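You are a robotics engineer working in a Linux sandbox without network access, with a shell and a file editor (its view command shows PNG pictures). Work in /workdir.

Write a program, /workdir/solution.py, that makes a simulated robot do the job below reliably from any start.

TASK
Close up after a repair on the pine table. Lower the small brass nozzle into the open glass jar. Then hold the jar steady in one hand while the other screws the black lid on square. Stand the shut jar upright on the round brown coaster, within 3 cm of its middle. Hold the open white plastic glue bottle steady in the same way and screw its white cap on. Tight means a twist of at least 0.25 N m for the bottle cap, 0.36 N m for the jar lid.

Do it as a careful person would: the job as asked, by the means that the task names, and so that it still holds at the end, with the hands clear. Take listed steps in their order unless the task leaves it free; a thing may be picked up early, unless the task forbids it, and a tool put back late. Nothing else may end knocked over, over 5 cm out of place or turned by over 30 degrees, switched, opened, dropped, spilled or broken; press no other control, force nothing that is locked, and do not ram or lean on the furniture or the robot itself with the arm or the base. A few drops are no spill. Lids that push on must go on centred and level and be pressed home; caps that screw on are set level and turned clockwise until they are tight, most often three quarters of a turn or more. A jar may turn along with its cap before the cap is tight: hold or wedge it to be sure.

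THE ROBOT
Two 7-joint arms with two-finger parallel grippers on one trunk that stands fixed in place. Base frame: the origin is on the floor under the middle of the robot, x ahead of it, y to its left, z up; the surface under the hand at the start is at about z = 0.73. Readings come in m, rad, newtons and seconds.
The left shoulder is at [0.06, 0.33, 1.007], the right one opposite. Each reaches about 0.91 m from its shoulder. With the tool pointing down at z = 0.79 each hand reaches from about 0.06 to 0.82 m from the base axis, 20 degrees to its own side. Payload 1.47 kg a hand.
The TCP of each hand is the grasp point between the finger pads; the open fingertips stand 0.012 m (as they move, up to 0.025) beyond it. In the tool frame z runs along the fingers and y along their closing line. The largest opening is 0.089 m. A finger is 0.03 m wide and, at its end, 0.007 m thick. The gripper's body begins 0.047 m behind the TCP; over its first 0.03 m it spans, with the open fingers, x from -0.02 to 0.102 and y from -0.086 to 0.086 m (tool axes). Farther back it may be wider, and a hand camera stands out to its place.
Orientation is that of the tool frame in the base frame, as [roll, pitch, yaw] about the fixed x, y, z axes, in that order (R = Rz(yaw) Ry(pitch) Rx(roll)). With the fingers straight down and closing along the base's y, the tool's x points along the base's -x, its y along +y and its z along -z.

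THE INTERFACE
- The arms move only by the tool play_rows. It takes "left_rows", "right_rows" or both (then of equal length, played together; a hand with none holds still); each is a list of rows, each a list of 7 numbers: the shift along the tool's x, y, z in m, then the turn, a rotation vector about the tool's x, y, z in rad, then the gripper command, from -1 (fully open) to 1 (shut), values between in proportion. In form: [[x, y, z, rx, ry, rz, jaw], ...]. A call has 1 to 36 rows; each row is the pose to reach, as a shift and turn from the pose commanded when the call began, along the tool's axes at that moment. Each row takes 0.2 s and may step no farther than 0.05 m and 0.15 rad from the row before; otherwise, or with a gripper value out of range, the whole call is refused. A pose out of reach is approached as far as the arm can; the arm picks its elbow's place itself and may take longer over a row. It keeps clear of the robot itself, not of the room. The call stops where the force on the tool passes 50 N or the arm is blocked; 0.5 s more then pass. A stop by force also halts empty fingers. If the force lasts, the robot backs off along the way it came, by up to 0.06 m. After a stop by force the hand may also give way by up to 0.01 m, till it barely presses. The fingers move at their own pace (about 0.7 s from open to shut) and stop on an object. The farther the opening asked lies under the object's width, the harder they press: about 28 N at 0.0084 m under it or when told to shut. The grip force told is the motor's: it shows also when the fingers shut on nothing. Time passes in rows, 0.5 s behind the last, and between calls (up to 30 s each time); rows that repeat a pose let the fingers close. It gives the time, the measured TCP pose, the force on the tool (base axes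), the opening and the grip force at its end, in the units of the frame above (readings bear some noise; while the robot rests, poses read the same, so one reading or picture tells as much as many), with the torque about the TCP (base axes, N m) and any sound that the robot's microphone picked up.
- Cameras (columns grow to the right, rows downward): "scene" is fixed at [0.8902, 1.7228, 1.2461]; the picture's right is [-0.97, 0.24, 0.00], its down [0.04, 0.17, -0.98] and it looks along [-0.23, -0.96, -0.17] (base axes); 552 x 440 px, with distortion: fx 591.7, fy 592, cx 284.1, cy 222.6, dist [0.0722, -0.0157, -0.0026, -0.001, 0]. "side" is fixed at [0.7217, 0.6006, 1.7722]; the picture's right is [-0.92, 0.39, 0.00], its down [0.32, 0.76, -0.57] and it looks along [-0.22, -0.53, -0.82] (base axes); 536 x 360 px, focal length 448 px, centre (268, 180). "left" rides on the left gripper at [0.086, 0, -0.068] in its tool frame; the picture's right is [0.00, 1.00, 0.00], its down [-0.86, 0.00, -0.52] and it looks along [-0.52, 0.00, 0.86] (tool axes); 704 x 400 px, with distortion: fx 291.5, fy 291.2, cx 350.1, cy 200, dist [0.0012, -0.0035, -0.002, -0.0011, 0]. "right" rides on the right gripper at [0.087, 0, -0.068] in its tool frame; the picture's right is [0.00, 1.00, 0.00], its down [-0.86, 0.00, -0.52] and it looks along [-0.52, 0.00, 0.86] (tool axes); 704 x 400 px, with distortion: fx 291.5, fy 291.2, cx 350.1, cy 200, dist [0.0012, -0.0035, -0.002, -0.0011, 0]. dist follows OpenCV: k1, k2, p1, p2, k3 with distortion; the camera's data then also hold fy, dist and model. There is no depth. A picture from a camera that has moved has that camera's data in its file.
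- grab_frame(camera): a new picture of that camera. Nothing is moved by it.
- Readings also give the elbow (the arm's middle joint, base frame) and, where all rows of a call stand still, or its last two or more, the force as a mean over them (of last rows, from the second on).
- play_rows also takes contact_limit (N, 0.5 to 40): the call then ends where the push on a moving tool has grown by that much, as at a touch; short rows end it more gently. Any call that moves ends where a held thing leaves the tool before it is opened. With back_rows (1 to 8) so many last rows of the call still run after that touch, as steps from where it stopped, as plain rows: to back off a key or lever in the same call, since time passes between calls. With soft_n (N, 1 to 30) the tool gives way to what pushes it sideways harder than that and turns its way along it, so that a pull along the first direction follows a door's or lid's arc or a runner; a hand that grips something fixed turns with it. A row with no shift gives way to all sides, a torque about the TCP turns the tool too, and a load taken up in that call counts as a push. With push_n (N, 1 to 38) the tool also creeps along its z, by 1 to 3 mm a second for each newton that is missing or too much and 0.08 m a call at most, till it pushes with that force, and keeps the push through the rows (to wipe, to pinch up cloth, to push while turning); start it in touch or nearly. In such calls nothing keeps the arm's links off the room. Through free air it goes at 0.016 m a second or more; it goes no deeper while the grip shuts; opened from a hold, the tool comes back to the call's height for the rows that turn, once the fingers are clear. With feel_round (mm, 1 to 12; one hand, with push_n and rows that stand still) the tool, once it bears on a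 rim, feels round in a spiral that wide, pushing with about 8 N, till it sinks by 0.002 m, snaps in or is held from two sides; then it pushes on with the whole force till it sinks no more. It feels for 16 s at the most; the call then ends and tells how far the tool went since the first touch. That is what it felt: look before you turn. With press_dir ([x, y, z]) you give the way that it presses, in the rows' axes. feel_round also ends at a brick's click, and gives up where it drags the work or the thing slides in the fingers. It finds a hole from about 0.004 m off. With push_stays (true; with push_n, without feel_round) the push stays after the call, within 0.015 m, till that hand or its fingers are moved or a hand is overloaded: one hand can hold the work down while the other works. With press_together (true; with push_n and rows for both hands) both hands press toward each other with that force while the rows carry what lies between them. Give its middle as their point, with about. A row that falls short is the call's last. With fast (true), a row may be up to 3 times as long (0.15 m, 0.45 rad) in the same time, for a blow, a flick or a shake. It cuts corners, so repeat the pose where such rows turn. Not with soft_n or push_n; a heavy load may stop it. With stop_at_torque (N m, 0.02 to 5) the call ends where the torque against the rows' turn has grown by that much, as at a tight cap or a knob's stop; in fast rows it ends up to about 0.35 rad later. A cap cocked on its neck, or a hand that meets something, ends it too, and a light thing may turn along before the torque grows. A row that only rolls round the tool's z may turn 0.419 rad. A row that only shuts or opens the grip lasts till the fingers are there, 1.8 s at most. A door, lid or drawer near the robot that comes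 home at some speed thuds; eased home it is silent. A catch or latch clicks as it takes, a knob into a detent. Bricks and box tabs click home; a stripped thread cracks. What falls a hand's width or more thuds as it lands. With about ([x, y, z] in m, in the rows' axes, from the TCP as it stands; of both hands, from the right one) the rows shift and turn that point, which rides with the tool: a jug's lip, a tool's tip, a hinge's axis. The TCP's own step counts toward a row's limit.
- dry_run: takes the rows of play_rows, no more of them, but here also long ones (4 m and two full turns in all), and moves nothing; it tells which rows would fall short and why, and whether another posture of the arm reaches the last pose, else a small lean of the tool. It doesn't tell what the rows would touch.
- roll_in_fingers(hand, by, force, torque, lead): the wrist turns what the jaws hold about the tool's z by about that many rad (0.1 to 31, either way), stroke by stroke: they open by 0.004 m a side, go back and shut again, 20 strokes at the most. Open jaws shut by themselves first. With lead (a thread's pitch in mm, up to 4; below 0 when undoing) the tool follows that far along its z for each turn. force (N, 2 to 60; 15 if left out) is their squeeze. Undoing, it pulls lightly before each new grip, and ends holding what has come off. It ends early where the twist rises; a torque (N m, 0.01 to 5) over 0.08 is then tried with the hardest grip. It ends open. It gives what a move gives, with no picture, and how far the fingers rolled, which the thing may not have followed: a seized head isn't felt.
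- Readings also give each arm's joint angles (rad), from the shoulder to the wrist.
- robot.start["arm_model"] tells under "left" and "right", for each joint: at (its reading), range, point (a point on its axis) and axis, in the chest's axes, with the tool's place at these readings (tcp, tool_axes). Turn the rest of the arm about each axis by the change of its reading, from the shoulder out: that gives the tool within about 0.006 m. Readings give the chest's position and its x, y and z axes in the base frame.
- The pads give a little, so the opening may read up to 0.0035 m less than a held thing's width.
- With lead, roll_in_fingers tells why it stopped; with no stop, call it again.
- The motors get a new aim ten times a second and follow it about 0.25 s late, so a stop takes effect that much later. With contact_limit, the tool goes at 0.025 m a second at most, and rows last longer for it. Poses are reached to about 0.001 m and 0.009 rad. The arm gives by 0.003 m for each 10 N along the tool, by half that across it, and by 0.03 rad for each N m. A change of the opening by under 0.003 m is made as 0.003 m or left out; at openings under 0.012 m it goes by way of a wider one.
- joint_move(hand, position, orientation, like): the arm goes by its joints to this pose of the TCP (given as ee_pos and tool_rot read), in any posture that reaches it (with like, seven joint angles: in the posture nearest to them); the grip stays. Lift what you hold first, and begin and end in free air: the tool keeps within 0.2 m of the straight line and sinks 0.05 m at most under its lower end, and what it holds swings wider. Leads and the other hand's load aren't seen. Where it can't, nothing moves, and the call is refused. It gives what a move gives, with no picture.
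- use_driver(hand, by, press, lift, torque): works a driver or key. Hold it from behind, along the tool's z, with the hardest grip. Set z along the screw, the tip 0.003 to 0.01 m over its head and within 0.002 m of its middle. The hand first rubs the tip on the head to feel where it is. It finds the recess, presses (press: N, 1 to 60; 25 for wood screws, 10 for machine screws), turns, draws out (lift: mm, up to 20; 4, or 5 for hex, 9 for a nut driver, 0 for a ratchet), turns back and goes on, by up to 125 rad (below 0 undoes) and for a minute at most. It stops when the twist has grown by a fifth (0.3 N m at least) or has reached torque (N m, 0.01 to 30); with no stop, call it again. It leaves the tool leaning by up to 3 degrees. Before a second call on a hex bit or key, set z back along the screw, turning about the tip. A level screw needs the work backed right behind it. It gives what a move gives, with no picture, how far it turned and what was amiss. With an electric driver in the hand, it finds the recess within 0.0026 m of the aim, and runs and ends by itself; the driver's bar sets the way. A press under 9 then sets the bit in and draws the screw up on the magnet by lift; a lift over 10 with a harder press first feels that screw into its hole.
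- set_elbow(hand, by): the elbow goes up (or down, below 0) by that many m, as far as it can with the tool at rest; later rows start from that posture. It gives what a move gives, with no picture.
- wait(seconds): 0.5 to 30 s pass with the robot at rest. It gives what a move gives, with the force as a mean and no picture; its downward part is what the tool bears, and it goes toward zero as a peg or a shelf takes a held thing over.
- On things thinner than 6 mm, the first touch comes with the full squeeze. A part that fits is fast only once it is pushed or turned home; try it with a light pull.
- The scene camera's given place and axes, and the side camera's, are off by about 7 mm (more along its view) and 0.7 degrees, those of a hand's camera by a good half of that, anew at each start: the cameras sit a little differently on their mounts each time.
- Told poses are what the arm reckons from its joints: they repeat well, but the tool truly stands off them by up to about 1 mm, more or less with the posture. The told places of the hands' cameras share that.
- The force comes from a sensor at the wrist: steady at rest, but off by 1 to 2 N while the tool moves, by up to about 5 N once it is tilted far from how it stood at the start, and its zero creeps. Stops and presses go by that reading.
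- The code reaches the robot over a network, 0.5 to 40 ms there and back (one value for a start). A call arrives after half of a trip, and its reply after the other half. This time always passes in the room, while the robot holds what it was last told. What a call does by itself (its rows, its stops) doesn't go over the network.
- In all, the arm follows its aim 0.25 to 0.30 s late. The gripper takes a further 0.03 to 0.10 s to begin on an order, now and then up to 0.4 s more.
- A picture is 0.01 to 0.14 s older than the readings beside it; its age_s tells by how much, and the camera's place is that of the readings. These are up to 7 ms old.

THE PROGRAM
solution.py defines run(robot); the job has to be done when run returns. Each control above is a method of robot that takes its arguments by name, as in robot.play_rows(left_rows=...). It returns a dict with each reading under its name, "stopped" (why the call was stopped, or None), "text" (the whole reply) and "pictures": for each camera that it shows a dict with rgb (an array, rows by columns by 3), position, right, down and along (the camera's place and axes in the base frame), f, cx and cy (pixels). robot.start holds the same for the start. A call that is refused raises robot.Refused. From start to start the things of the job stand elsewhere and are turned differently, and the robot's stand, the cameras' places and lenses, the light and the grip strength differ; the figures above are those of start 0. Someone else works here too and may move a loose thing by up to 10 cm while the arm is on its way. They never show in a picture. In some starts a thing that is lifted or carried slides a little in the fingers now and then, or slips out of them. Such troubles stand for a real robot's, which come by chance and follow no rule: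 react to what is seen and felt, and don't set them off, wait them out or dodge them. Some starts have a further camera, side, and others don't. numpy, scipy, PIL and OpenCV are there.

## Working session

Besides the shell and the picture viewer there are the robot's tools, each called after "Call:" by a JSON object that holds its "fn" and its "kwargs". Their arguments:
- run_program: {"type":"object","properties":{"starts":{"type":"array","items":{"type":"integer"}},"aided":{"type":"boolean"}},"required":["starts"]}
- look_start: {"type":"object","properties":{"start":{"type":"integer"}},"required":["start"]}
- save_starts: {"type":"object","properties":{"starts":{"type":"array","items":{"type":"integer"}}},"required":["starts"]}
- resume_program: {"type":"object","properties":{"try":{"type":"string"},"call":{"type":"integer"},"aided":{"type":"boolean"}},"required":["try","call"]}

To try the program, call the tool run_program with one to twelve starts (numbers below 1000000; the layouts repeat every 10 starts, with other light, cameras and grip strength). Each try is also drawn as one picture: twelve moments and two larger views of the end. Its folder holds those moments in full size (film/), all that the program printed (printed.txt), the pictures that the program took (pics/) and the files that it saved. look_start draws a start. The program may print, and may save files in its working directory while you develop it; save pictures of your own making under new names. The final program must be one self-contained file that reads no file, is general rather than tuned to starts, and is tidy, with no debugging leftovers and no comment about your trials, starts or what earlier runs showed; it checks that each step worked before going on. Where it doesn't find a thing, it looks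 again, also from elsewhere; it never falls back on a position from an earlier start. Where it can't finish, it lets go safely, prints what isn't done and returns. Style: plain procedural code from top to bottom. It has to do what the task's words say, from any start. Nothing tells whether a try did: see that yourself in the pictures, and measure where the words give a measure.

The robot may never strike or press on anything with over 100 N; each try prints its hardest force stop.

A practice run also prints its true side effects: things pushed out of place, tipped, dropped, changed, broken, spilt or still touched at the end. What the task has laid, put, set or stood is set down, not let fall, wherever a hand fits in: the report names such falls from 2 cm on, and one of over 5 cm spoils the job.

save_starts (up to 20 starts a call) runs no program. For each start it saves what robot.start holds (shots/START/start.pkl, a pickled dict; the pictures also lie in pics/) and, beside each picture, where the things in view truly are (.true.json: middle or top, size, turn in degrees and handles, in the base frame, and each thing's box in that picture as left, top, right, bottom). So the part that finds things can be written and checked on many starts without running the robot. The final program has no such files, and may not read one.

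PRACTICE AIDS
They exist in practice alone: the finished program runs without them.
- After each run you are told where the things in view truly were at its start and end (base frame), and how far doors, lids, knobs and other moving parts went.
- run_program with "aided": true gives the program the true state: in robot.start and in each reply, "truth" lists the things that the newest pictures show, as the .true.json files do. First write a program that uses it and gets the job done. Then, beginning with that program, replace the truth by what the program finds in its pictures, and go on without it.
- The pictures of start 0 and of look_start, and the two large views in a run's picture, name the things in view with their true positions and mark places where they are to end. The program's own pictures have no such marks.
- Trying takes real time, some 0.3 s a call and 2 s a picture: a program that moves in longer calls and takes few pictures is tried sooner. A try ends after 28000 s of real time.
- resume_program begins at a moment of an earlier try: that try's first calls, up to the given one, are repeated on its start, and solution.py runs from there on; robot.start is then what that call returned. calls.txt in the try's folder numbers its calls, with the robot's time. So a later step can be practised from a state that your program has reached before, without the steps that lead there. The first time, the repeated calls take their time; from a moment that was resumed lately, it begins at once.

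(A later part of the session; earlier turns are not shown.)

```bash
cd /workdir; cat src/5_see.py src/5_talk.py
```

```text
# ---------------------------------------------------------------- finding things in pictures

RED, PALE, WOOD, PINE, NAVY, BRASS = range(6)
ALL_ROUND, FAR_SIDE, NEAR_SIDE, BELOW = (-2, 2), (0.2, 2), (-2, -0.2), (-2, 0.3)
DOUBT = 0.3  # a score counts this share of unseen edges against a find


def rings(*profile):
    """Points on upright circles, each given as (radius, height)."""
    return np.array([turn_z(heading) @ (radius, 0, height) for radius, height in profile for heading in HEADINGS])


def corners(half):
    return np.array([(x, y, z) for x in (-1, 1) for y in (-1, 1) for z in (-1, 1)]) * half


def laid_down(points):
    """Points of the standing nozzle as they are when it lies with its tip along x."""
    return Rotation.from_rotvec([0, 1.76, 0]).apply(points - 0.021 * UP) + 0.009 * UP


def edge(points, colour, contrast, count=32, side=ALL_ROUND, line=False):
    """The outline of a convex part, with this much more of a colour inside than outside.

    The side picks a stretch of it by how far it faces away from the camera; a line differs from both its sides.
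    """
    return SimpleNamespace(points=points, colour=colour, contrast=contrast, count=count, side=side, line=line)


STEM, HEXAGON = rings((0.0078, 0.015), (0.0078, 0.032), (0.003, 0.042)), rings((0.0105, 0), (0.0105, 0.012))
BOTTLE_BODY = rings((0.026, 0.003), (0.026, 0.108), (0.018, 0.120))
COASTER_SLAB = corners((0.048, 0.048, 0.004)) + 0.004 * UP
TABLE_HALF, LAPTOP_HALF = np.array([0.365, 0.45, 0]), np.array([0.128, 0.183, 0.008])
EDGES = {
    "jar": [edge(rings((0.0262, 0.082)), RED, -0.3, 36, line=True)],
    "shut jar": [edge(rings((0.028, 0.087), (0.028, 0.102)), RED, -0.6)],
    "lid": [edge(rings((0.0274, 0), (0.0274, 0.014)), RED, -0.8), edge(rings((0.027, 0.015)), WOOD, -0.25, 20)],
    "bottle": [edge(rings((0.015, 0.138)), PALE, -0.8, 32, NEAR_SIDE), edge(rings((0.015, 0.121)), RED, -0.4, 24, FAR_SIDE),
               edge(rings((0.016, 0.138)), WOOD, -0.15, 24, FAR_SIDE), edge(BOTTLE_BODY, WOOD, -0.15, 28, BELOW)],
    "shut bottle": [edge(rings((0.0185, 0.142)), WOOD, -0.15, 24, FAR_SIDE), edge(BOTTLE_BODY, WOOD, -0.15, 32, BELOW)],
    "cap": [edge(rings((0.0185, 0), (0.0185, 0.017)), PALE, 0.8)],
    "nozzle": [edge(STEM, NAVY, 0.2, 20), edge(HEXAGON, BRASS, 0.05, 8)],
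    "lying nozzle": [edge(laid_down(STEM), NAVY, 0.2, 20), edge(laid_down(corners((0, 0.006, 0.006)) + (-0.0104, 0, 0.006)), BRASS, 0.05, 12)],
    "coaster": [edge(COASTER_SLAB, PINE, -0.15), edge(COASTER_SLAB, RED, -0.2, 12)],
    "table": [edge(corners(TABLE_HALF), PINE, 0.25, 160)],
    "laptop": [edge(corners(LAPTOP_HALF) + 0.008 * UP, WOOD, -0.4, 80)],
}
# The turns that are tried first for things that are not round.
TURNS = {"lying nozzle": HEADINGS[::2], "coaster": HEADINGS[:6], "table": np.arange(-5, 6) * 0.04, "laptop": np.arange(-5, 6) * 0.08}


def pixels(view, points):
    """Columns, rows and depths of points in a view."""
    x, y, depth = np.moveaxis((points - view.place) @ view.axes.T, -1, 0)
    scale = 1 / np.maximum(depth, 0.005)
    return view.focal[0] * x * scale + view.middle[0], view.focal[1] * y * scale + view.middle[1], depth


def robot_parts(cell, camera):
    """The parts of the robot that a camera may see, each as balls (centres, radii)."""
    found = []
    for hand in HANDS:
        (centres,), radii, parts = robot_balls(cell, hand, joints_of(cell, hand))
        here, tool = pose_of(cell, hand)
        groups = parts + 10 * ((parts == FINGER) & ((centres - here) @ tool[:, 1] > 0))
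        found += [(centres[groups == group], radii[groups == group])
                  for group in set(groups) - ({5, 6, GRIPPER} if hand == camera else set())]
    return found


def make_view(cell, camera, picture):
    """A picture free of distortion, as colour planes, with its camera's pose and with where the robot was."""
    focal, middle = (picture["f"], picture.get("fy", picture["f"])), (picture["cx"], picture["cy"])
    lens = np.array([[focal[0], 0, middle[0]], [0, focal[1], middle[1]], [0, 0, 1]])
    rgb = cv2.undistort(picture["rgb"].astype(np.float32) + 6, lens, np.array(picture.get("dist", np.zeros(5)), float))
    red, green, blue = np.moveaxis(np.log(np.where(rgb < 5.5, np.nan, rgb)), -1, 0)
    planes = [red, blue - np.maximum(red - blue, 0), red - blue, np.maximum(red - blue, 0.35),
              np.maximum(blue - red - 0.25, 0), np.maximum(np.minimum(green - red + 0.22, green - blue - 0.15), 0)]
    told = np.array(picture["position"]), np.array([picture[axis] for axis in ("right", "down", "along")])
    view = SimpleNamespace(camera=camera, planes=planes, focal=focal, middle=middle, told=told, robot=robot_parts(cell, camera))
    aim(view, cell.eyes[camera].error if camera in HANDS else np.zeros(6))
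    return view


def aim(view, error):
    """Sets a view's place and axes from the told ones and from how the camera sits on its mount."""
    place, axes = view.told
    view.place, view.axes = place + error[:3] @ axes, Rotation.from_rotvec(error[3:]).as_matrix() @ axes


def take_view(cell, camera):
    return make_view(cell, camera, cell.robot.grab_frame(camera=camera)["pictures"][camera])


def level_of(kind):
    """The height of the edge by which a thing is best known."""
    return EDGES[kind][0].points[:, 2].mean()


def uncluttered(view, kind, clutter=()):
    """The view with blanks for the clutter's convex parts, and for the robot where it may hide this kind of thing."""
    level, hidden = TABLE + level_of(kind), np.zeros_like(view.planes[0])
    balls = [(centres[:, None] + (radii[:, None, None] + 0.003) * rings((1, 0)) @ view.axes)[centres[:, 2] + radii > level]
             for centres, radii in view.robot]
    for points in balls + list(clutter):
        columns, rows, depths = pixels(view, points.reshape(-1, 3))
        if (depths > 0.01).sum() > 2:
            flat = np.stack([columns, rows], 1)[depths > 0.01]
            cv2.fillConvexPoly(hidden, cv2.convexHull(flat.round().astype(np.int32)), np.nan)
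    return SimpleNamespace(**{**vars(view), "planes": [plane + hidden for plane in view.planes]})


def outline(part, turn, sight):
    """Evenly spaced points on a part's outline as seen along a line of sight, and their outward directions."""
    points, across = part.points @ turn_z(turn).T, np.cross(sight + (1e-6, 0, 0), UP)
    flat = np.array([across, np.cross(across, sight)])
    flat /= np.linalg.norm(flat, axis=1, keepdims=True)
    hull = cv2.convexHull((1000 * points @ flat.T).astype(np.float32), returnPoints=False)[:, 0]
    loop = points[np.append(hull, hull[0])]
    runs = np.diff(loop, axis=0) @ flat.T
    lengths = np.linalg.norm(runs, axis=1)
    marks = np.interp((np.arange(part.count) + 0.5) / part.count, np.append(0, np.cumsum(lengths)) / lengths.sum(),
                      np.arange(len(loop)))
    k = marks.astype(int)
    normals = runs[k, ::-1] * (1, -1) / lengths[k, None]
    keep = (part.side[0] <= normals[:, 1]) & (normals[:, 1] <= part.side[1])
    return (loop[k] + (marks - k)[:, None] * (loop[k + 1] - loop[k]))[keep], normals[keep] @ flat


def agreement(view, kind, turn, feet, gap):
    """For places close together: how well the view shows a thing's edges there, and what share of them is in sight."""
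    middle, total, seen, count = feet.mean(0), np.zeros(len(feet)), np.zeros(len(feet)), 0
    for part in EDGES[kind]:
        sight = middle + part.points.mean(0) - view.place
        points, normals = outline(part, turn, sight)
        reach = max(gap, 1.3 * np.linalg.norm(sight) / view.focal[0])
        ways = (-reach - 0.002, reach + 0.002, -0.4 * gap, 0.4 * gap) if part.line else (-reach, reach)
        probes = np.concatenate([points + way * normals for way in ways])
        x, y, depth = (np.add.outer(a, b, dtype=np.float32) for a, b in zip(view.axes @ (feet - view.place).T, view.axes @ probes.T))
        depth = np.maximum(depth, 0.005)
        values = cv2.remap(view.planes[part.colour], x / depth * view.focal[0] + view.middle[0],
                           y / depth * view.focal[1] + view.middle[1], cv2.INTER_LINEAR, borderValue=np.nan)
        inner, outer, *line = np.split(values / part.contrast, len(ways), axis=1)
        fits = np.tanh(np.maximum(*line) - np.maximum(inner, outer) if line else inner - outer)
        total, seen, count = total + np.nansum(fits, 1), seen + np.isfinite(fits).sum(1), count + len(points)
    return total / count, seen / count


def best_places(views, kind, centre, reach, step, turns, gap, allowed=None):
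    """Yields the places on a grid, with their turns, that suit the views best; the views may disagree a little."""
    ticks = np.arange(-round(reach / step), round(reach / step) + 1) * step
    feet = centre + np.stack(np.meshgrid(ticks, ticks, [0]), -1)[:, :, 0]
    usable = np.ones(feet.shape[:2], bool) if allowed is None else allowed(feet)
    bands = [slice(band[0], band[-1] + 1) for band in np.array_split(np.arange(len(ticks)), math.ceil(reach / 0.05))]
    tiles = [(a, b) for a in bands for b in bands if usable[a, b].any()]
    sums = np.zeros((len(turns), 2, *usable.shape))
    for view in views:
        columns, rows, depths = pixels(view, feet)
        near = (depths > 0) & (np.abs(columns / view.middle[0] - 1) < 1.3) & (np.abs(rows / view.middle[1] - 1) < 1.8)
        for k, turn in enumerate(turns):
            maps = np.zeros_like(sums[k])
            for a, b in (tile for tile in tiles if near[tile].any() or kind == "table"):
                maps[:, a, b] = np.reshape(agreement(view, kind, turn, feet[a, b].reshape(-1, 3), gap), maps[:, a, b].shape)
            sums[k] += [cv2.dilate(plane, None, iterations=2) for plane in maps] if len(views) > 1 else maps
    scores = np.where(usable, sums[:, 0] / (sums[:, 1] + DOUBT), -1)
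    while True:
        k, a, b = np.unravel_index(np.argmax(scores), scores.shape)
        away = np.linalg.norm(feet - feet[a, b], axis=2)
        crest = np.maximum(0, scores[k] - scores[k, a, b] + 0.08) * (away < 7.5 * step)
        yield SimpleNamespace(kind=kind, foot=np.tensordot(crest, feet) / crest.sum(), turn=turns[k],
                              score=scores[k, a, b], share=sums[k, 1, a, b])
        scores[:, away < 0.03] = -1


def sharpen(views, found, step):
    """Narrows down a place that was found on a grid with this step; the score is that of the first narrowing."""
    spread = np.diff(TURNS[found.kind][:2])[0] * np.linspace(-2, 2, 5) if found.kind in TURNS else np.zeros(1)
    fits = [found]
    for shrink in (3, 10):
        fits.append(next(best_places(views, found.kind, fits[-1].foot, 7 * step / shrink, step / shrink,
                                     fits[-1].turn + spread / shrink, 2 * step / shrink + 0.0007)))
    return SimpleNamespace(**{**vars(fits[1]), "foot": fits[2].foot, "turn": fits[2].turn})


def confirm(views, found, step):
    """A place measured in each view by itself, with the views' findings pooled."""
    fits = [next(best_places([view], found.kind, found.foot, 0.014, step, [found.turn], step)) for view in views]
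    fits = [sharpen([view], fit, step) for view, fit in zip(views, fits)]
    weights = np.array([max(fit.score, 0) ** 3 * fit.share for fit in fits]) + 1e-9
    share = sum(fit.share for fit in fits)
    return SimpleNamespace(kind=found.kind, foot=np.average([fit.foot for fit in fits], 0, weights), share=share,
                           turn=fits[np.argmax(weights)].turn,
                           score=sum(fit.score * (fit.share + DOUBT) for fit in fits) / (share + DOUBT))


def clutter_for(cell, kind):
    """Convex parts of the scene whose edges would mislead the search for a kind of thing."""
    middle, axes, half = cell.room.screen
    parts = [middle + corners(half) @ axes.T]
    for name, thing in cell.things.items():
        if name == "coaster" and kind == "cap":
            parts.append(thing.foot + 1.15 * COASTER_SLAB @ turn_z(thing.turn).T)
        elif name not in (kind.split()[-1], "coaster"):
            parts.append(thing.foot + rings(*[(radius + 0.002, height) for radius, top in SHAPES[thing.kind] for height in (0, top)]))
    if level_of(kind) < 0.02:
        middle, axes, half = cell.room.table
        ring = np.array([(1, 1, 0), (1, -1, 0), (-1, -1, 0), (-1, 1, 0), (1, 1, 0)])
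        parts += [middle + np.concatenate([np.linspace(a, b, 30) * (half + out) for out in (-0.003, 0.05)]) @ axes.T
                  for a, b in zip(ring, ring[1:])]
    return parts


def find(cell, views, kinds, centre, reach):
    """The likeliest place of a thing on the table within reach of a centre, as one of these kinds, with its score."""
    views = [uncluttered(view, kinds[0], clutter_for(cell, kinds[0])) for view in views]
    step, inset = {"jar": (0.003, 0), "coaster": (0.007, 0.025)}.get(kinds[0], (0.004, 0))
    hints = best_places(views, kinds[0], centre, reach, step, TURNS.get(kinds[0], [0]), step,
                        lambda feet: footing(cell, feet) > inset)
    hints = [next(hints) for _ in range(3 if reach > 0.03 else 1)]
    hints = [hint for hint in hints if hint.score >= hints[0].score - 0.2]
    hints += [next(best_places(views, kind, hint.foot, 0.028, step, TURNS.get(kind, [0]), step)) for hint in hints for kind in kinds[1:]]
    return max((confirm(views, hint, step) for hint in hints), key=lambda found: found.score)


# ---------------------------------------------------------------- looking

# Places from the table's middle to look down on, with the hand and the heading that suit them.
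SURVEY = [("left", (-0.17, 0.2), 0), ("right", (0.12, -0.27), 180), ("right", (-0.17, -0.2), 0),
          ("left", (0.02, 0.28), 180), ("right", (-0.12, -0.05), 90), ("left", (-0.2, 0.05), -90),
          ("right", (-0.05, -0.3), -90), ("left", (-0.22, 0.3), 90)]


def make_room_model(table, edges, laptop, sides):
    """All that the arms keep away from, as boxes (middle, axes, half sizes), from where the table and the laptop are."""
    room = SimpleNamespace(table=(table, edges, TABLE_HALF), laptop=(laptop, sides, LAPTOP_HALF + (0.002, 0.002, 0.011)),
                           corner=(table + edges @ (0.34, 0.36, 0), edges, np.array([0.2, 0.25, 0])),
                           screen=(laptop + sides @ (0.157, 0, 0.135), sides @ Rotation.from_rotvec([0, 0.23, 0]).as_matrix(),
                                   np.array([0.008, 0.185, 0.135])))
    wall = (table + edges @ (0, -0.964, 0), edges, np.array([2, 0.5, 2]))
    back = (table + edges @ (0.8, 0, 0), edges, np.array([0.5, 2, 2]))
    lamp = (table + edges @ (0.405, 0.43, 0), edges, np.array([0.2, 0.25, 0.45]))
    platform = (np.array([-0.04, 0, 0.64]), np.eye(3), np.array([0.2, 0.45, 0.1]))
    mast = (np.array([-0.06, 0, 1.2]), np.eye(3), np.array([0.12, 0.09, 0.6]))
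    room.boxes = [room.laptop, room.screen, wall, back, lamp, platform, mast]
    return room


def find_room(cell, views):
    views = [uncluttered(view, "table") for view in views]
    table, laptop = (sharpen(views, next(best_places(views, kind, on_table((0.6, 0)), 0.24, 0.012, TURNS[kind], 0.015)), 0.012)
                     for kind in ("table", "laptop"))
    cell.room = make_room_model(table.foot, turn_z(table.turn), laptop.foot, turn_z(laptop.turn))


def make_eye(cell, hand):
    picture, (here, tool) = cell.now["pictures"][hand], pose_of(cell, hand)
    return SimpleNamespace(place=(picture["position"] - here) @ tool, view=picture["along"] @ tool, error=np.zeros(6))


def take_aim(cell, hand, spot, distance, heading, lean):
    """Takes the hand's camera to this far from a spot, as nearly at the heading and the lean as may be."""
    eye = cell.eyes[hand]
    frames = [(tool_frame(heading + turn, lean + tilt), 2.5 * abs(turn) + 4 * tilt)
              for turn in HEADINGS[::2] - math.pi for tilt in (0, 0.27, 0.54) if lean + tilt < 0.1]
    poses = [(spot - frame @ (eye.place + distance * eye.view), frame, cost) for frame, cost in frames]
    options = postures(cell, hand, poses, like=at_ease(cell, hand), tries=300)
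    if (not options or options[0].cost > 4) and cell.grips[OTHER[hand]] > 0:
        park(cell, OTHER[hand])
        options = postures(cell, hand, poses, like=at_ease(cell, hand), tries=300)
    travel(cell, options)


def is_sure(found, margin=0.0):
    return found.share > 0.5 and found.score > (0.4 if "nozzle" in found.kind else 0.5) + margin


def kinds_of(cell):
    """The things that may stand about by now, the most distinct first, each with the ways it may look."""
    kinds = {name: [name] for name in ("lid", "jar", "bottle", "coaster", "cap")}
    if "jar" not in cell.shut:
        kinds["nozzle"] = ["nozzle", "lying nozzle"]
    for name in cell.shut:
        kinds[name] = ["shut " + name]
        del kinds[VESSELS[name].closure]
    return kinds


def sort_out(cell, views):
    """Finds the things anew in views of the whole table."""
    cell.things = {}
    for name, kinds in kinds_of(cell).items():
        found = find(cell, views, kinds, cell.room.table[0], 0.45)
        if is_sure(found):
            cell.things[name] = found
    jar, coaster = cell.things.get("jar"), cell.things.get("coaster")
    if jar and coaster and math.dist(jar.foot, coaster.foot) < 0.055:
        cell.things["jar"] = find(cell, views, [jar.kind], jar.foot + COASTER_TOP * UP, 0.016)


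def survey(cell):
    """Looks over the table for all loose things, and from further places where some are missing."""
    views = []
    for hand in HANDS:
        if cell.grips[hand] < FULL_OPENING:
            set_grip(cell, hand, FULL_OPENING)
    for hand, spot, heading in SURVEY:
        middle, axes, _ = cell.room.table
        take_aim(cell, hand, middle + axes[:, :2] @ spot, 0.42, math.radians(heading), -0.54)
        views.append(take_view(cell, hand))
        if len(views) == 3 and not cell.calibrated:
            find_room(cell, cell.first_views + views)
        if len(views) >= 3:
            sort_out(cell, views)
            if set(kinds_of(cell)) <= set(cell.things) | cell.done or not open_steps(cell):
                break
    for hand in HANDS:
        if hand not in cell.calibrated and "jar" in cell.things:
            calibrate(cell, hand, [view for view in views if view.camera == hand])


def look_into_jar(cell):
    """Whether the nozzle shows on the jar's bottom, seen down through its mouth."""
    jar = cell.things["jar"]
    hand = hands_for(jar.foot)[0]
    take_aim(cell, hand, jar.foot + VESSELS["jar"].rim * UP, 0.2, 0.0, -0.54)
    view = take_view(cell, hand)
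    columns, rows, _ = pixels(view, jar.foot + rings(*[(radius, 0.02) for radius in np.linspace(0.002, 0.026, 9)]))
    navy = cv2.remap(view.planes[NAVY], np.float32([columns]), np.float32([rows]), cv2.INTER_LINEAR)
    return (navy > 0.05).sum() >= 3


def look_at(cell, hand, name):
    """Measures a thing with the hand's camera and notes others that have moved; returns the view if it shows the thing."""
    view, shown = take_view(cell, hand), False
    for key, thing in cell.things.items():
        found = find(cell, [view], [thing.kind], thing.foot, 0.016)
        if not is_sure(found, 0.05):
            elsewhere = find(cell, [view], [thing.kind], thing.foot, 0.12)
            if elsewhere.score > found.score + 0.1 and is_sure(elsewhere, 0.0 if key == name else 0.1):
                found = elsewhere
        if is_sure(found, -0.15) if key == name else is_sure(found, 0.1) and math.dist(found.foot, thing.foot) > 0.02:
            cell.things[key], shown = found, shown or key == name
    return view if shown else None


def look_around(cell, hand, name):
    """Looks for a thing from higher up and from several sides."""
    for heading in HEADINGS[::8]:
        take_aim(cell, hand, cell.things[name].foot, 0.38, heading, 0.0)
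        if look_at(cell, hand, name):
            return
    raise Setback(f"the {name} is no longer to be seen")


def circle_views(cell, hand, name):
    """Close views of a thing from three sides, begun anew where it moves in between."""
    views, heading = [], math.atan2(*-pose_of(cell, hand)[1][1::-1, 0])
    for _ in range(9):
        thing = cell.things[name]
        take_aim(cell, hand, thing.foot + level_of(thing.kind) * UP, 0.2, heading + 2.1 * len(views), 0.0)
        view = look_at(cell, hand, name)
        if not view:
            look_around(cell, hand, name)
        views = views + [view] if view and math.dist(cell.things[name].foot, thing.foot) < 0.025 else []
        if len(views) == 3:
            return views
    raise Setback(f"the {name} could not be seen from all sides")


def forward_error(view, found):
    """How much farther along its view a camera sits than told, going by how large a thing looks."""
    errors, view, scores = np.linspace(-0.02, 0.02, 21), uncluttered(view, found.kind), []
    for error in errors:
        aim(view, error * np.eye(6)[2])
        scores.append(next(best_places([view], found.kind, found.foot, 0.007, 0.0005, [0], 0.0012)).score)
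    return np.average(errors, weights=np.maximum(0, np.array(scores) - max(scores) + 0.1))


def calibrate(cell, hand, far_views):
    """Finds how the hand's camera sits on its mount, as what makes its views agree on where the things are."""
    views = circle_views(cell, hand, "jar") + far_views
    ahead = np.median([forward_error(view, cell.things["jar"]) for view in views[:3]])
    guess = np.concatenate([ahead * np.eye(6)[2]] + [thing.foot[:2] for thing in cell.things.values()])
    doubts = np.repeat([0.0025, 0.005, 0.05], [3, 3, len(guess) - 6])
    sightings = []
    for count, view in enumerate(views):
        aim(view, guess[:6])
        for k, (name, thing) in enumerate(cell.things.items()):
            found = find(cell, [view], [thing.kind], thing.foot, 0.02)
            point = found.foot + level_of(found.kind) * UP
            if is_sure(found, 0.05) and found.share > 0.85 and name != "coaster":
                spread = 0.0015 if name == "jar" and count < 3 else 0.005
                sightings.append((view, k, point[2], np.array(pixels(view, point)[:2]), spread * view.focal[0]))

    def misfits(unknowns):
        places = unknowns[6:].reshape(-1, 2)
        for view in views:
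            aim(view, unknowns[:6])
        return np.concatenate([(unknowns - guess) / doubts] + [
            (pixels(view, np.append(places[k], level))[:2] - seen) / spread for view, k, level, seen, spread in sightings])

    fit = least_squares(misfits, guess, loss="soft_l1", x_scale=0.001)
    cell.eyes[hand].error = fit.x[:6]
    for thing, place in zip(cell.things.values(), fit.x[6:].reshape(-1, 2)):
        thing.foot = np.append(place, thing.foot[2])
    cell.calibrated.append(hand)
```

```bash
cd /workdir; cat src/6_handle.py
```

```text
# ---------------------------------------------------------------- taking and placing

FROM_ABOVE = [(0, 0.05), (0.11, 0.09)]
FROM_BESIDE = [(0, 0.04), (0.04, 0.05)]
SIDE_LEAN = math.radians(-85)


def wide(name):
    """The opening with which the fingers go round a thing."""
    return float(np.clip(WIDTHS[name] + 0.022, 0.044, FULL_OPENING))


def pinch(name, foot, frame, height=None):
    """Where the TCP goes to take a small thing; a leaning finger takes it with its lower corner."""
    slope = frame[2, 0]
    tip = foot + ((height or PINCH_HEIGHTS[name]) + 0.004 * abs(slope)) * UP + 0.012 * np.clip(4 * slope, -1, 1) * frame[:, 0]
    return tip - fingertip(WIDTHS[name]) * frame[:, 2]


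def clasp(foot, height, frame):
    """Where the TCP goes to take a vessel from the side."""
    return foot + height * UP - 0.008 * frame[:, 2]


def load_of(thing, place, frame):
    """A thing as balls in the frame of the tool that takes it from this pose."""
    balls, bottom = [], 0.0
    for radius, top in SHAPES[thing.kind]:
        size = min(radius, (top - bottom) / 2, 0.012)
        for height in np.linspace(bottom + size, top - size, math.ceil((top - bottom) / 0.022)):
            for heading in HEADINGS[::3]:
                centre = thing.foot + turn_z(heading) @ (radius - size, 0, height)
                balls.append([*(centre - place) @ frame, size, LOAD])
        bottom = top
    return np.array(balls)


def hands_for(place):
    return HANDS if place[1] > 0.08 else HANDS[::-1]


def free_spots(cell, near):
    """A few places on the bare table with room for a hand, as (foot, cost)."""
    x, y = np.meshgrid(np.arange(0.28, 0.62, 0.02), np.arange(-0.44, 0.45, 0.02))
    spots = np.stack([x.ravel(), y.ravel(), np.full(x.size, TABLE)], 1)
    room = footing(cell, spots) + 0.06
    for hand in HANDS:
        if not cell.held[hand]:
            (centres,), radii, _ = robot_balls(cell, hand, joints_of(cell, hand))
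            room = np.minimum(room, ball_gaps(spots + 0.1 * UP, 0, centres, radii))
    for middle, axes, half in cell.room.boxes:
        room = np.minimum(room, outside(np.abs((spots + 0.1 * UP - middle) @ axes) - half))
    for thing in cell.things.values():
        room = np.minimum(room, np.linalg.norm(spots - thing.foot, axis=1) - SHAPES[thing.kind][0][0])
    costs = 5 * np.linalg.norm((spots - near)[:, :2], axis=1) + 60 * np.maximum(0, 0.13 - room)
    chosen = []
    for k in np.argsort(costs):
        if len(chosen) < 4 and all(math.dist(spots[k], foot) > 0.05 for foot, _ in chosen):
            chosen.append((spots[k], costs[k]))
    return chosen


def come_down(cell, name, option):
    """Goes in along the approach and looks at each stop; False where things are not where the plan had them."""
    planned = {key: thing.foot for key, thing in cell.things.items()}
    stops = option.stops
    hidden = cell.held[option.hand] in ("lid", "cap") or (cell.held[option.hand] and option.frame[2, 2] > -0.9)
    for k in (2,) if hidden else (2, 1):
        if k == 1 and touch_down(cell, option.hand, option.stops[k], option.frame) > 0.004:
            raise Setback(f"the {option.hand} hand met something on its way down to the {name}")
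        shown = look_at(cell, option.hand, name)
        if not shown or any(math.dist(cell.things[key].foot, foot) > 0.007 for key, foot in planned.items()):
            slide(cell, option.hand, option.stops[-1], option.frame)
            if not shown:
                look_around(cell, option.hand, name)
            return False
        option.stops = stops + cell.things[name].foot - planned[name]
    return True


def reach(cell, name, planner, *arguments):
    """Brings a hand to the last stop before a thing, planning anew while that is found elsewhere.

    Returns the option that was taken, or None where the planner has none.
    """
    for _ in range(5):
        options = planner(cell, name, *arguments)
        if not options:
            return None
        option = travel(cell, options)
        if not cell.held[option.hand]:
            set_grip(cell, option.hand, wide(name))
        if come_down(cell, name, option):
            slide_to(cell, option.hand, option.stops[1], option.frame, contact_limit=8)
            settle(cell, option.hand, option.stops[1], option.frame)
            return option
    raise Setback(f"the {name} was found somewhere else at every look")


def grasp(cell, name, option):
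    if touch_down(cell, option.hand, option.stops[0], option.frame) > 0.003:
        raise Setback(f"the {option.hand} hand met something on its way round the {name}")
    settle(cell, option.hand, option.stops[0], option.frame)
    squeeze(cell, option.hand, name)


def squeeze(cell, hand, name):
    width = set_grip(cell, hand, 0.0)
    if not -0.0045 < width - WIDTHS[name] < (0.012 if name == "nozzle" else 0.004):
        raise Setback(f"the {hand} hand shut to {width:.3f} m, which is not the {name}'s width")


def take(cell, name, option):
    grasp(cell, name, option)
    pick_up(cell, name, cell.things.pop(name), option)


def pick_up(cell, name, thing, option):
    cell.held[option.hand], cell.levels[option.hand] = name, option.frame
    cell.loads[option.hand] = load_of(thing, option.stops[0], option.frame)
    slide_to(cell, option.hand, option.stops[1], option.frame)


def let_go(cell, hand, opening):
    cell.held[hand], cell.loads[hand] = None, NO_LOAD
    return set_grip(cell, hand, opening)


def back_out(cell, option):
    for stop in option.stops[1:]:
        slide_to(cell, option.hand, stop, option.frame)


def best_pair(cell, name, picks, puts, stop):
    """As a list, the best pick with a way to one of the puts, from and to this stop of their approaches."""
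    pairs = [(pick.cost + put.cost + 2 * swing(pick.joints[stop], put.joints[stop]), pick, put) for pick in picks for put in puts]
    tried = []
    for cost, pick, put in sorted(pairs, key=lambda pair: pair[0])[:200]:
        ends = np.array([pick.joints[stop], put.joints[stop]])
        if len(tried) < 10 and all(swing(ends, other).max() > 0.4 for other in tried):
            tried.append(ends)
            load = load_of(cell.things[name], pick.stops[0], pick.frame)
            pick.route = carry_route(without(cell, name), pick.hand, *ends, load, WIDTHS[name], 10)
            if pick.route:
                pick.put, pick.cost = put, cost
                return [pick]
    return []


def grip_sets(name, thing):
    """Sets of grips (place, frame, cost) that differ only by a turn about the upright, the squarest first."""
    for lean in np.radians((-85, -65, -45) if name in VESSELS else (0, -20, 20, -35, 35, -50)):
        frames = [tool_frame(heading + thing.turn, lean) for heading in HEADINGS]
        if name in VESSELS:
            yield [(clasp(thing.foot, VESSELS[name].holds[0], frame), frame, 0) for frame in frames]
        elif thing.kind == "lying nozzle":
            base = thing.foot - turn_z(thing.turn) @ (0.014, 0, 0)
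            yield from ([(pinch(name, base, frame, 0.002), frame, 0)] for frame in frames[::12])
        else:
            yield [(pinch(name, thing.foot, frame), frame, 0) for frame in frames]


def shifting_options(cell, name, goals, onto=None):
    """A way to take a thing and to set it down at one of the goals (foot, cost)."""
    thing, approach = cell.things[name], FROM_BESIDE if name in VESSELS else FROM_ABOVE
    for hand in hands_for(goals[0][0] if onto else thing.foot):
        park(cell, OTHER[hand])
        for grips in grip_sets(name, thing):
            picks = postures(cell, hand, grips, approach, tries=50 * len(grips) + 100, opening=wide(name), target=name)
            place, frame, _ = grips[0]
            poses = [(foot + turn_z(heading) @ (place - thing.foot), turn_z(heading) @ frame, cost)
                     for foot, cost in goals for heading in HEADINGS]
            puts = picks and postures(without(cell, name), hand, poses, [approach[0], (0, 0.07)], picks[0].joints[0], 2000,
                                      opening=WIDTHS[name] + 0.012, load=load_of(thing, place, frame), target=onto or name)
            options = best_pair(cell, name, picks, puts, 1)
            if options:
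                return options
    return []


def set_down(cell, name, put):
    settle(cell, put.hand, put.stops[1], put.frame)
    if not -0.011 < touch_down(cell, put.hand, put.stops[0], put.frame, 0.013) < 0.02:
        raise Setback(f"the {name} did not touch down where it should")
    let_go(cell, put.hand, cell.now[put.hand + "_opening"] + 0.012)


def shift(cell, name, goals, onto=None):
    """Takes a thing and sets it down at one of the goals."""
    thing = cell.things[name]
    pick = reach(cell, name, shifting_options, goals, onto)
    if pick is None:
        raise Setback(f"no way was found to carry the {name}")
    take(cell, name, pick)
    if not pass_through(cell, pick.hand, pick.route):
        raise Setback(f"the {pick.hand} arm could not follow its way with the {name}")
    set_down(cell, name, pick.put)
    cell.things[name], thing.foot = thing, goals[pick.put.index // len(HEADINGS)][0]
    back_out(cell, pick.put)


def put_aside(cell, hand):
    """Sets what the hand holds down on the nearest free spot, the same way up as it was taken."""
    if clearance(cell, hand, joints_of(cell, hand))[0] < 0:
        lift_clear(cell, hand)
    name, load, tool = cell.held[hand], cell.loads[hand], cell.levels[hand]
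    balls = load[:, :3] @ tool.T
    sole = np.append(balls[:, :2].mean(0), (balls[:, 2] - load[:, 3]).min())
    poses = [(foot - turn_z(heading) @ sole, turn_z(heading) @ tool, cost)
             for foot, cost in free_spots(cell, pose_of(cell, hand)[0]) for heading in HEADINGS]
    put = travel(cell, postures(cell, hand, poses, [(0, 0.05)], target=name))
    set_down(cell, name, put)
    back_out(cell, put)


def make_room(cell, name):
    """Frees a thing that no hand can take: moves a vessel that stands close by, or else the thing itself."""
    foot = cell.things[name].foot
    close = [key for key in VESSELS if key in cell.things and 0 < math.dist(cell.things[key].foot, foot) < 0.11]
    for key in [name] + close:
        goals = free_spots(without(cell, key), on_table((0.42, 0.0)))
        if key in close or shifting_options(cell, key, goals):
            return shift(cell, key, goals)
    raise Setback(f"no way was found to take the {name}")
```

```bash
cd /workdir; cat src/7_task.py src/8_run.py
```

```text
# ---------------------------------------------------------------- the nozzle

NOZZLE_DEPTH = 0.006  # with the nozzle between them, only the fingers' thin ends fit into the jar's mouth
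# Grips on a lying nozzle's base: the hand's heading and lean, how far behind the nozzle's middle it grips,
# and how far it then tips the nozzle (degrees).
BASE_GRIPS = [(180, -45, 0.017, 45), (180, -60, 0.014, 60), (0, 0, 0.025, 70), (0, 35, 0.020, 35)]


def nozzle_grips(nozzle):
    """Sets of grips (place, frame, cost), each with the hand's pose at the jar's mouth as (offset from its middle, frame).

    A standing nozzle is taken by its stem. A lying one is taken by its base, and goes in tip first.
    """
    if nozzle.kind == "nozzle":
        yield ([(pinch("nozzle", nozzle.foot, tool_frame(heading)), tool_frame(heading), 0) for heading in HEADINGS],
               ((fingertip(WIDTHS["nozzle"]) - NOZZLE_DEPTH) * UP, tool_frame(0)))
        return
    for heading, lean, behind, tip in BASE_GRIPS:
        frame, tipping = tool_frame(*np.radians([heading, lean])), Rotation.from_euler("y", tip, degrees=True).as_matrix()
        place = pinch("nozzle", np.array([-behind, 0, 0]), frame, 0.002)
        offset = tipping @ (place - (-0.003, 0, 0.009))
        offset[2] = 0.015 * abs((tipping @ frame)[2, 0]) - fingertip(WIDTHS["nozzle"]) * (tipping @ frame)[2, 2]
        turn = turn_z(nozzle.turn)
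        yield [(nozzle.foot + turn @ place, turn @ frame, 0)], (offset, tipping @ frame)


def mouth_options(cell, name, hand, hang, like=None):
    """Ways to hang the nozzle into the jar's mouth."""
    mouth = cell.things[name].foot + VESSELS[name].rim * UP
    poses = [(mouth + turn_z(heading) @ hang[0], turn_z(heading) @ hang[1], 0) for heading in HEADINGS]
    return postures(cell, hand, poses, [(0, 0.048), (0.11, 0.035)], like, opening=0.03, target=name)


def nozzle_options(cell, name):
    """A way to take the nozzle with a hand that then reaches the jar's mouth."""
    for hand in hands_for((cell.things[name].foot + cell.things["jar"].foot) / 2):
        park(cell, OTHER[hand])
        for grips, hang in nozzle_grips(cell.things[name]):
            picks = postures(cell, hand, grips, FROM_ABOVE, at_ease(cell, hand), opening=wide(name), target=name)
            mouths = picks and mouth_options(without(cell, name), "jar", hand, hang, picks[0].joints[-1])
            for pick in best_pair(cell, name, picks, mouths, -1):
                pick.hang = hang
                return [pick]
    return []


def lower_nozzle(cell):
    pick = reach(cell, "nozzle", nozzle_options)
    if pick is None:
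        make_room(cell, "nozzle")
        return
    take(cell, "nozzle", pick)
    back_out(cell, pick)
    mouth = reach(cell, "jar", mouth_options, pick.hand, pick.hang, pick.put.joints[-1])
    if mouth is None:
        raise Setback("the jar's mouth cannot be reached")
    if touch_down(cell, pick.hand, mouth.stops[0], mouth.frame) > NOZZLE_DEPTH + 0.002:
        raise Setback("the nozzle did not go into the jar's mouth")
    for extra in (0.005, 0.009):
        let_go(cell, pick.hand, cell.now[pick.hand + "_opening"] + extra)
        if set_grip(cell, pick.hand, 0.0) < 0.003:
            break
    else:
        raise Setback("the nozzle did not leave the fingers")
    cell.done.add("nozzle")
    back_out(cell, mouth)


# ---------------------------------------------------------------- screwing

LONGEST_STROKE = 2.1
LEAST_TURN = 2.4  # a closure that binds before it has turned this far sits cocked
TWIST_RESERVE = 1.35


def turn_options(cell, name, hand, like=None):
    """Ways to screw a closure onto a vessel from above, each with the longest clockwise stroke that is clear."""
    arm, vessel = cell.arms[hand], VESSELS[name]
    seat = cell.things[name].foot + vessel.seat * UP
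    poses = [(pinch(vessel.closure, seat, tool_frame(heading)), tool_frame(heading), 0) for heading in HEADINGS]
    scene = {"opening": WIDTHS[vessel.closure] + 0.01, "target": name}
    options = postures(cell, hand, poses, [(0, 0.015), (0, 0.06)], like, **scene)[:40]
    if not options:
        return []
    joints, places, frames = (np.array(column) for column in zip(*((o.joints[0], o.stops[0], o.frame) for o in options)))
    track, good = follow(arm, joints, places, turn_z(-LONGEST_STROKE) @ frames)
    flat = track.reshape(-1, 7)
    clear = (clearance(cell, hand, flat, **scene) > WORK_GAP + 0.002) & (strain(arm, flat) < 1.6)
    strokes = LONGEST_STROKE * np.cumprod(good & clear.reshape(good.shape), axis=1).mean(1)
    for option, stroke in zip(options, strokes):
        option.stroke, option.cost = stroke, option.cost + 5 / max(stroke, 0.1)
    return sorted((option for option in options if option.stroke > 0.5), key=lambda option: option.cost)


def fetch_options(cell, closure, name, hand, plan=None):
    """A way to take a closure from straight above and carry it level to its vessel, if possible as planned before."""
    foot = cell.things[closure].foot
    turns = turn_options(without(cell, closure), name, hand, plan and plan.put.joints[0])
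    poses = [(pinch(closure, foot, tool_frame(heading)), tool_frame(heading), 0) for heading in HEADINGS]
    picks = turns and postures(cell, hand, poses, FROM_ABOVE, (plan or turns[0]).joints[0], opening=wide(closure), target=closure)
    return best_pair(cell, closure, picks, turns, -1)


def hold_options(cell, name):
    """Ways to hold a vessel from the side that leave the other hand room to fetch the closure and to screw it on."""
    vessel, foot = VESSELS[name], cell.things[name].foot
    for hand in HANDS:
        park(cell, hand)
    frames = [tool_frame(heading, SIDE_LEAN) for heading in HEADINGS]
    poses = [(clasp(foot, height, frame), frame, 0) for height in vessel.holds for frame in frames]
    holds = [hold for hand in HANDS for hold in postures(cell, hand, poses, FROM_BESIDE, tries=1500,
                                                         opening=wide(name), target=name)]
    options = []
    for hold in sorted(holds, key=lambda hold: hold.cost)[:30]:
        holding, other = as_if(cell, hold.hand, hold.joints[0], WIDTHS[name]), OTHER[hold.hand]
        if vessel.closure in cell.things:
            plans = fetch_options(holding, vessel.closure, name, other)
        else:
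            plans = turn_options(holding, name, other)
        if plans:
            hold.plan, hold.cost = plans[0], hold.cost + plans[0].cost
            options.append(hold)
        if len(options) == 4:
            break
    best = min(options, key=lambda hold: hold.cost, default=None)
    return sorted((hold for hold in options if hold.hand == best.hand), key=lambda hold: hold.cost)


def rearrange(cell, name):
    """Puts a vessel's closure where it is in neither hand's way, or else stands the vessel somewhere more open."""
    closure = VESSELS[name].closure
    rest = without(cell, closure)
    holds = hold_options(rest, name) if closure in cell.things else []
    if holds:
        side = (0, 0.1 if holds[0].hand == "right" else -0.1, 0)
        goals = free_spots(as_if(rest, holds[0].hand, holds[0].joints[0], wide(name)), cell.things[name].foot + side)
        if shifting_options(cell, closure, goals):
            shift(cell, closure, goals)
        else:
            make_room(cell, closure)
    else:
        shift(cell, name, free_spots(without(cell, name), on_table((0.42, 0.0))))


def set_on(cell, name, turn):
    """Lowers the closure over the neck; where it lands on the rim, presses lightly and then feels for the neck."""
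    hand, vessel = turn.hand, VESSELS[name]
    above = touch_down(cell, hand, turn.stops[0], turn.frame, 0.004)
    for press in ({"push_n": 8}, {"push_n": 6, "feel_round": 6}):
        if above > 0.004:
            play(cell, hand, np.zeros((8, 6)), **press)
            above = pose_of(cell, hand)[0][2] - turn.stops[0][2]
    if above > 0.006:
        raise Setback(f"the {vessel.closure} stayed {above:.3f} m above its seat")
    turn.stops[:, :2] = pose_of(cell, hand)[0][:2]


def roll_rows(angle):
    return [(0, 0, 0, 0, 0, part * angle) for part in np.linspace(0, 1, math.ceil(abs(angle) / 0.12) + 1)[1:]]


def regrip(cell, closure, turn, angle=0.0):
    """Opens, goes to this angle of the stroke and grips again; returns the twist read with open fingers."""
    frame = turn.frame @ turn_z(angle)
    let_go(cell, turn.hand, WIDTHS[closure] + 0.01)
    slide_to(cell, turn.hand, turn.stops[0], frame)
    settle(cell, turn.hand, turn.stops[0], frame)
    zero = cell.now[turn.hand + "_ft_torque"][2]
    squeeze(cell, turn.hand, closure)
    return zero


def screw(cell, name, turn):
    """Turns the closure clockwise stroke by stroke, and in small steps once it resists, until it is tight."""
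    hand, vessel = turn.hand, VESSELS[name]
    done, careful = turn.stroke, 0
    while cell.shut[name] < 20:
        if done > turn.stroke - 0.08:
            zero, done = regrip(cell, vessel.closure, turn), 0.0
        angle = 0.05 if careful else turn.stroke - done
        rows = roll_rows(angle)
        reply = play(cell, hand, rows + rows[-1:]) if careful else play(cell, hand, rows, push_n=4, stop_at_torque=0.14)
        turned = Rotation.from_matrix(turn.frame.T @ pose_of(cell, hand)[1]).as_rotvec()[2] - done
        cell.shut[name], twist = cell.shut[name] + turned, reply[hand + "_ft_torque"][2] - zero
        done = done + turned if reply["stopped"] or turned > angle - 0.1 else turn.stroke
        careful = 4 if reply["stopped"] or twist > 0.12 else max(0, careful - 1)
        if twist > TWIST_RESERVE * vessel.twist:
            return
    raise Setback(f"the {vessel.closure} did not get tight")


def take_off(cell, name, turn):
    """Undoes a closure and lifts it off its vessel."""
    vessel, thing = VESSELS[name], cell.things[name]
    for _ in range(math.ceil((cell.shut[name] + 1) / turn.stroke)):
        regrip(cell, vessel.closure, turn, turn.stroke)
        play(cell, turn.hand, roll_rows(-turn.stroke))
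    pick_up(cell, vessel.closure, SimpleNamespace(kind=vessel.closure, foot=thing.foot + vessel.seat * UP), turn)
    thing.kind = name
    del cell.shut[name]
    back_out(cell, turn)


def close_up(cell, name):
    closure = VESSELS[name].closure
    hold = reach(cell, name, hold_options)
    if hold is None:
        rearrange(cell, name)
        return
    grasp(cell, name, hold)
    hand, plan = OTHER[hold.hand], hold.plan
    if name not in cell.shut:
        pick = reach(cell, closure, fetch_options, name, hand, plan)
        if pick is None:
            raise Setback(f"the {closure} cannot be fetched")
        take(cell, closure, pick)
        back_out(cell, pick)
        plan = pick.put
    turn = reach(cell, name, turn_options, hand, plan.joints[0])
    if turn is None:
        raise Setback(f"the {name}'s neck cannot be reached")
    if name not in cell.shut:
        set_on(cell, name, turn)
        cell.things[name].kind, cell.shut[name] = "shut " + name, 0.0
    screw(cell, name, turn)
    if cell.shut[name] < LEAST_TURN:
        take_off(cell, name, turn)
        raise Setback(f"the {closure} went on cocked")
    cell.done.add(closure)
    let_go(cell, hand, WIDTHS[closure] + 0.01)
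    back_out(cell, turn)
    park(cell, hand)
    let_go(cell, hold.hand, wide(name))
    back_out(cell, hold)


# ---------------------------------------------------------------- the coaster

def stand_on_coaster(cell):
    middle = cell.things["coaster"].foot + COASTER_TOP * UP
    goals = [(middle, 0)] + [(middle + turn_z(heading) @ (0.012, 0, 0), 1.5) for heading in HEADINGS[::4]]
    shift(cell, "jar", goals, "coaster")


# ---------------------------------------------------------------- the job

MOST_ROUNDS = 16


def free_hand(cell, hand):
    """Lowers what the hand still holds to where it rests, opens the fingers and lifts the hand."""
    if cell.held[hand]:
        here, tool = pose_of(cell, hand)
        cell.held[hand] = None
        touch_down(cell, hand, on_table(here, 0.02), tool)
    if cell.now[hand + "_gripper_force"] > 10:
        let_go(cell, hand, min(FULL_OPENING, cell.now[hand + "_opening"] + 0.012))
    lift_clear(cell, hand)


def let_go_safely(cell):
    """Sets down what is carried and frees both hands, the higher one first."""
    for hand in sorted(HANDS, key=lambda hand: -cell.now[hand + "_ee_pos"][2]):
        if cell.held[hand]:
            attempt(put_aside, cell, hand)
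        attempt(free_hand, cell, hand)


def open_steps(cell):
    """The steps that are left, each with its words, the things that it needs, its function and its arguments."""
    jar, coaster = cell.things.get("jar"), cell.things.get("coaster")
    placed = jar and coaster and math.dist(jar.foot[:2], coaster.foot[:2]) < 0.022
    loose = set(kinds_of(cell))
    steps = [("nozzle" in cell.things or "nozzle" not in cell.done,
              "lower the nozzle into the jar", {"nozzle", "jar"}, lower_nozzle),
             ("lid" not in cell.done, "screw the lid on the jar", {"jar", "lid"} & loose, close_up, "jar"),
             (not placed, "stand the jar on the coaster", {"jar", "coaster"}, stand_on_coaster),
             ("cap" not in cell.done, "screw the cap on the bottle", {"bottle", "cap"} & loose, close_up, "bottle")]
    return [step for is_open, *step in steps if is_open]


def attempt(action, cell, *arguments):
    """Carries out an action; False after a setback."""
    try:
        action(cell, *arguments)
    except (Setback, cell.robot.Refused) as setback:
        print(f"Setback: {setback}.")
        return False
    return True


def next_step(cell):
    """Looks at how things stand, and takes the first step that is left."""
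    survey(cell)
    if "nozzle" not in cell.done | set(cell.things) and "jar" in cell.things and look_into_jar(cell):
        cell.done.add("nozzle")
    cell.steps = open_steps(cell)
    if cell.steps:
        words, needs, step, *arguments = cell.steps[0]
        if needs - set(cell.things):
            raise Setback("the " + " and the ".join(sorted(needs - set(cell.things))) + " could not be found")
        print(f"Next: {words}.")
        step(cell, *arguments)


def make_cell(robot):
    """All that is known of the robot, the room, the things and the job."""
    cell = SimpleNamespace(robot=robot, now=dict(robot.start), random=np.random.default_rng(1),
                           arms={hand: make_arm(robot.start, hand) for hand in HANDS},
                           grips=dict.fromkeys(HANDS, FULL_OPENING), loads=dict.fromkeys(HANDS, NO_LOAD),
                           held=dict.fromkeys(HANDS), levels={}, parked=dict.fromkeys(HANDS), calibrated=[],
                           things={}, shut={}, done=set())
    cell.eyes = {hand: make_eye(cell, hand) for hand in HANDS}
    cell.first_views = [make_view(cell, camera, picture) for camera, picture in cell.now["pictures"].items() if camera != "scene"]
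    cell.steps = open_steps(cell)
    find_room(cell, cell.first_views)
    return cell


def run(robot):
    cell = make_cell(robot)
    for _ in range(MOST_ROUNDS):
        if not attempt(next_step, cell):
            let_go_safely(cell)
        if not cell.steps:
            break
    for hand in HANDS:
        attempt(park, cell, hand)
    for words, *_ in open_steps(cell):
        print(f"Not done: {words}.")
```

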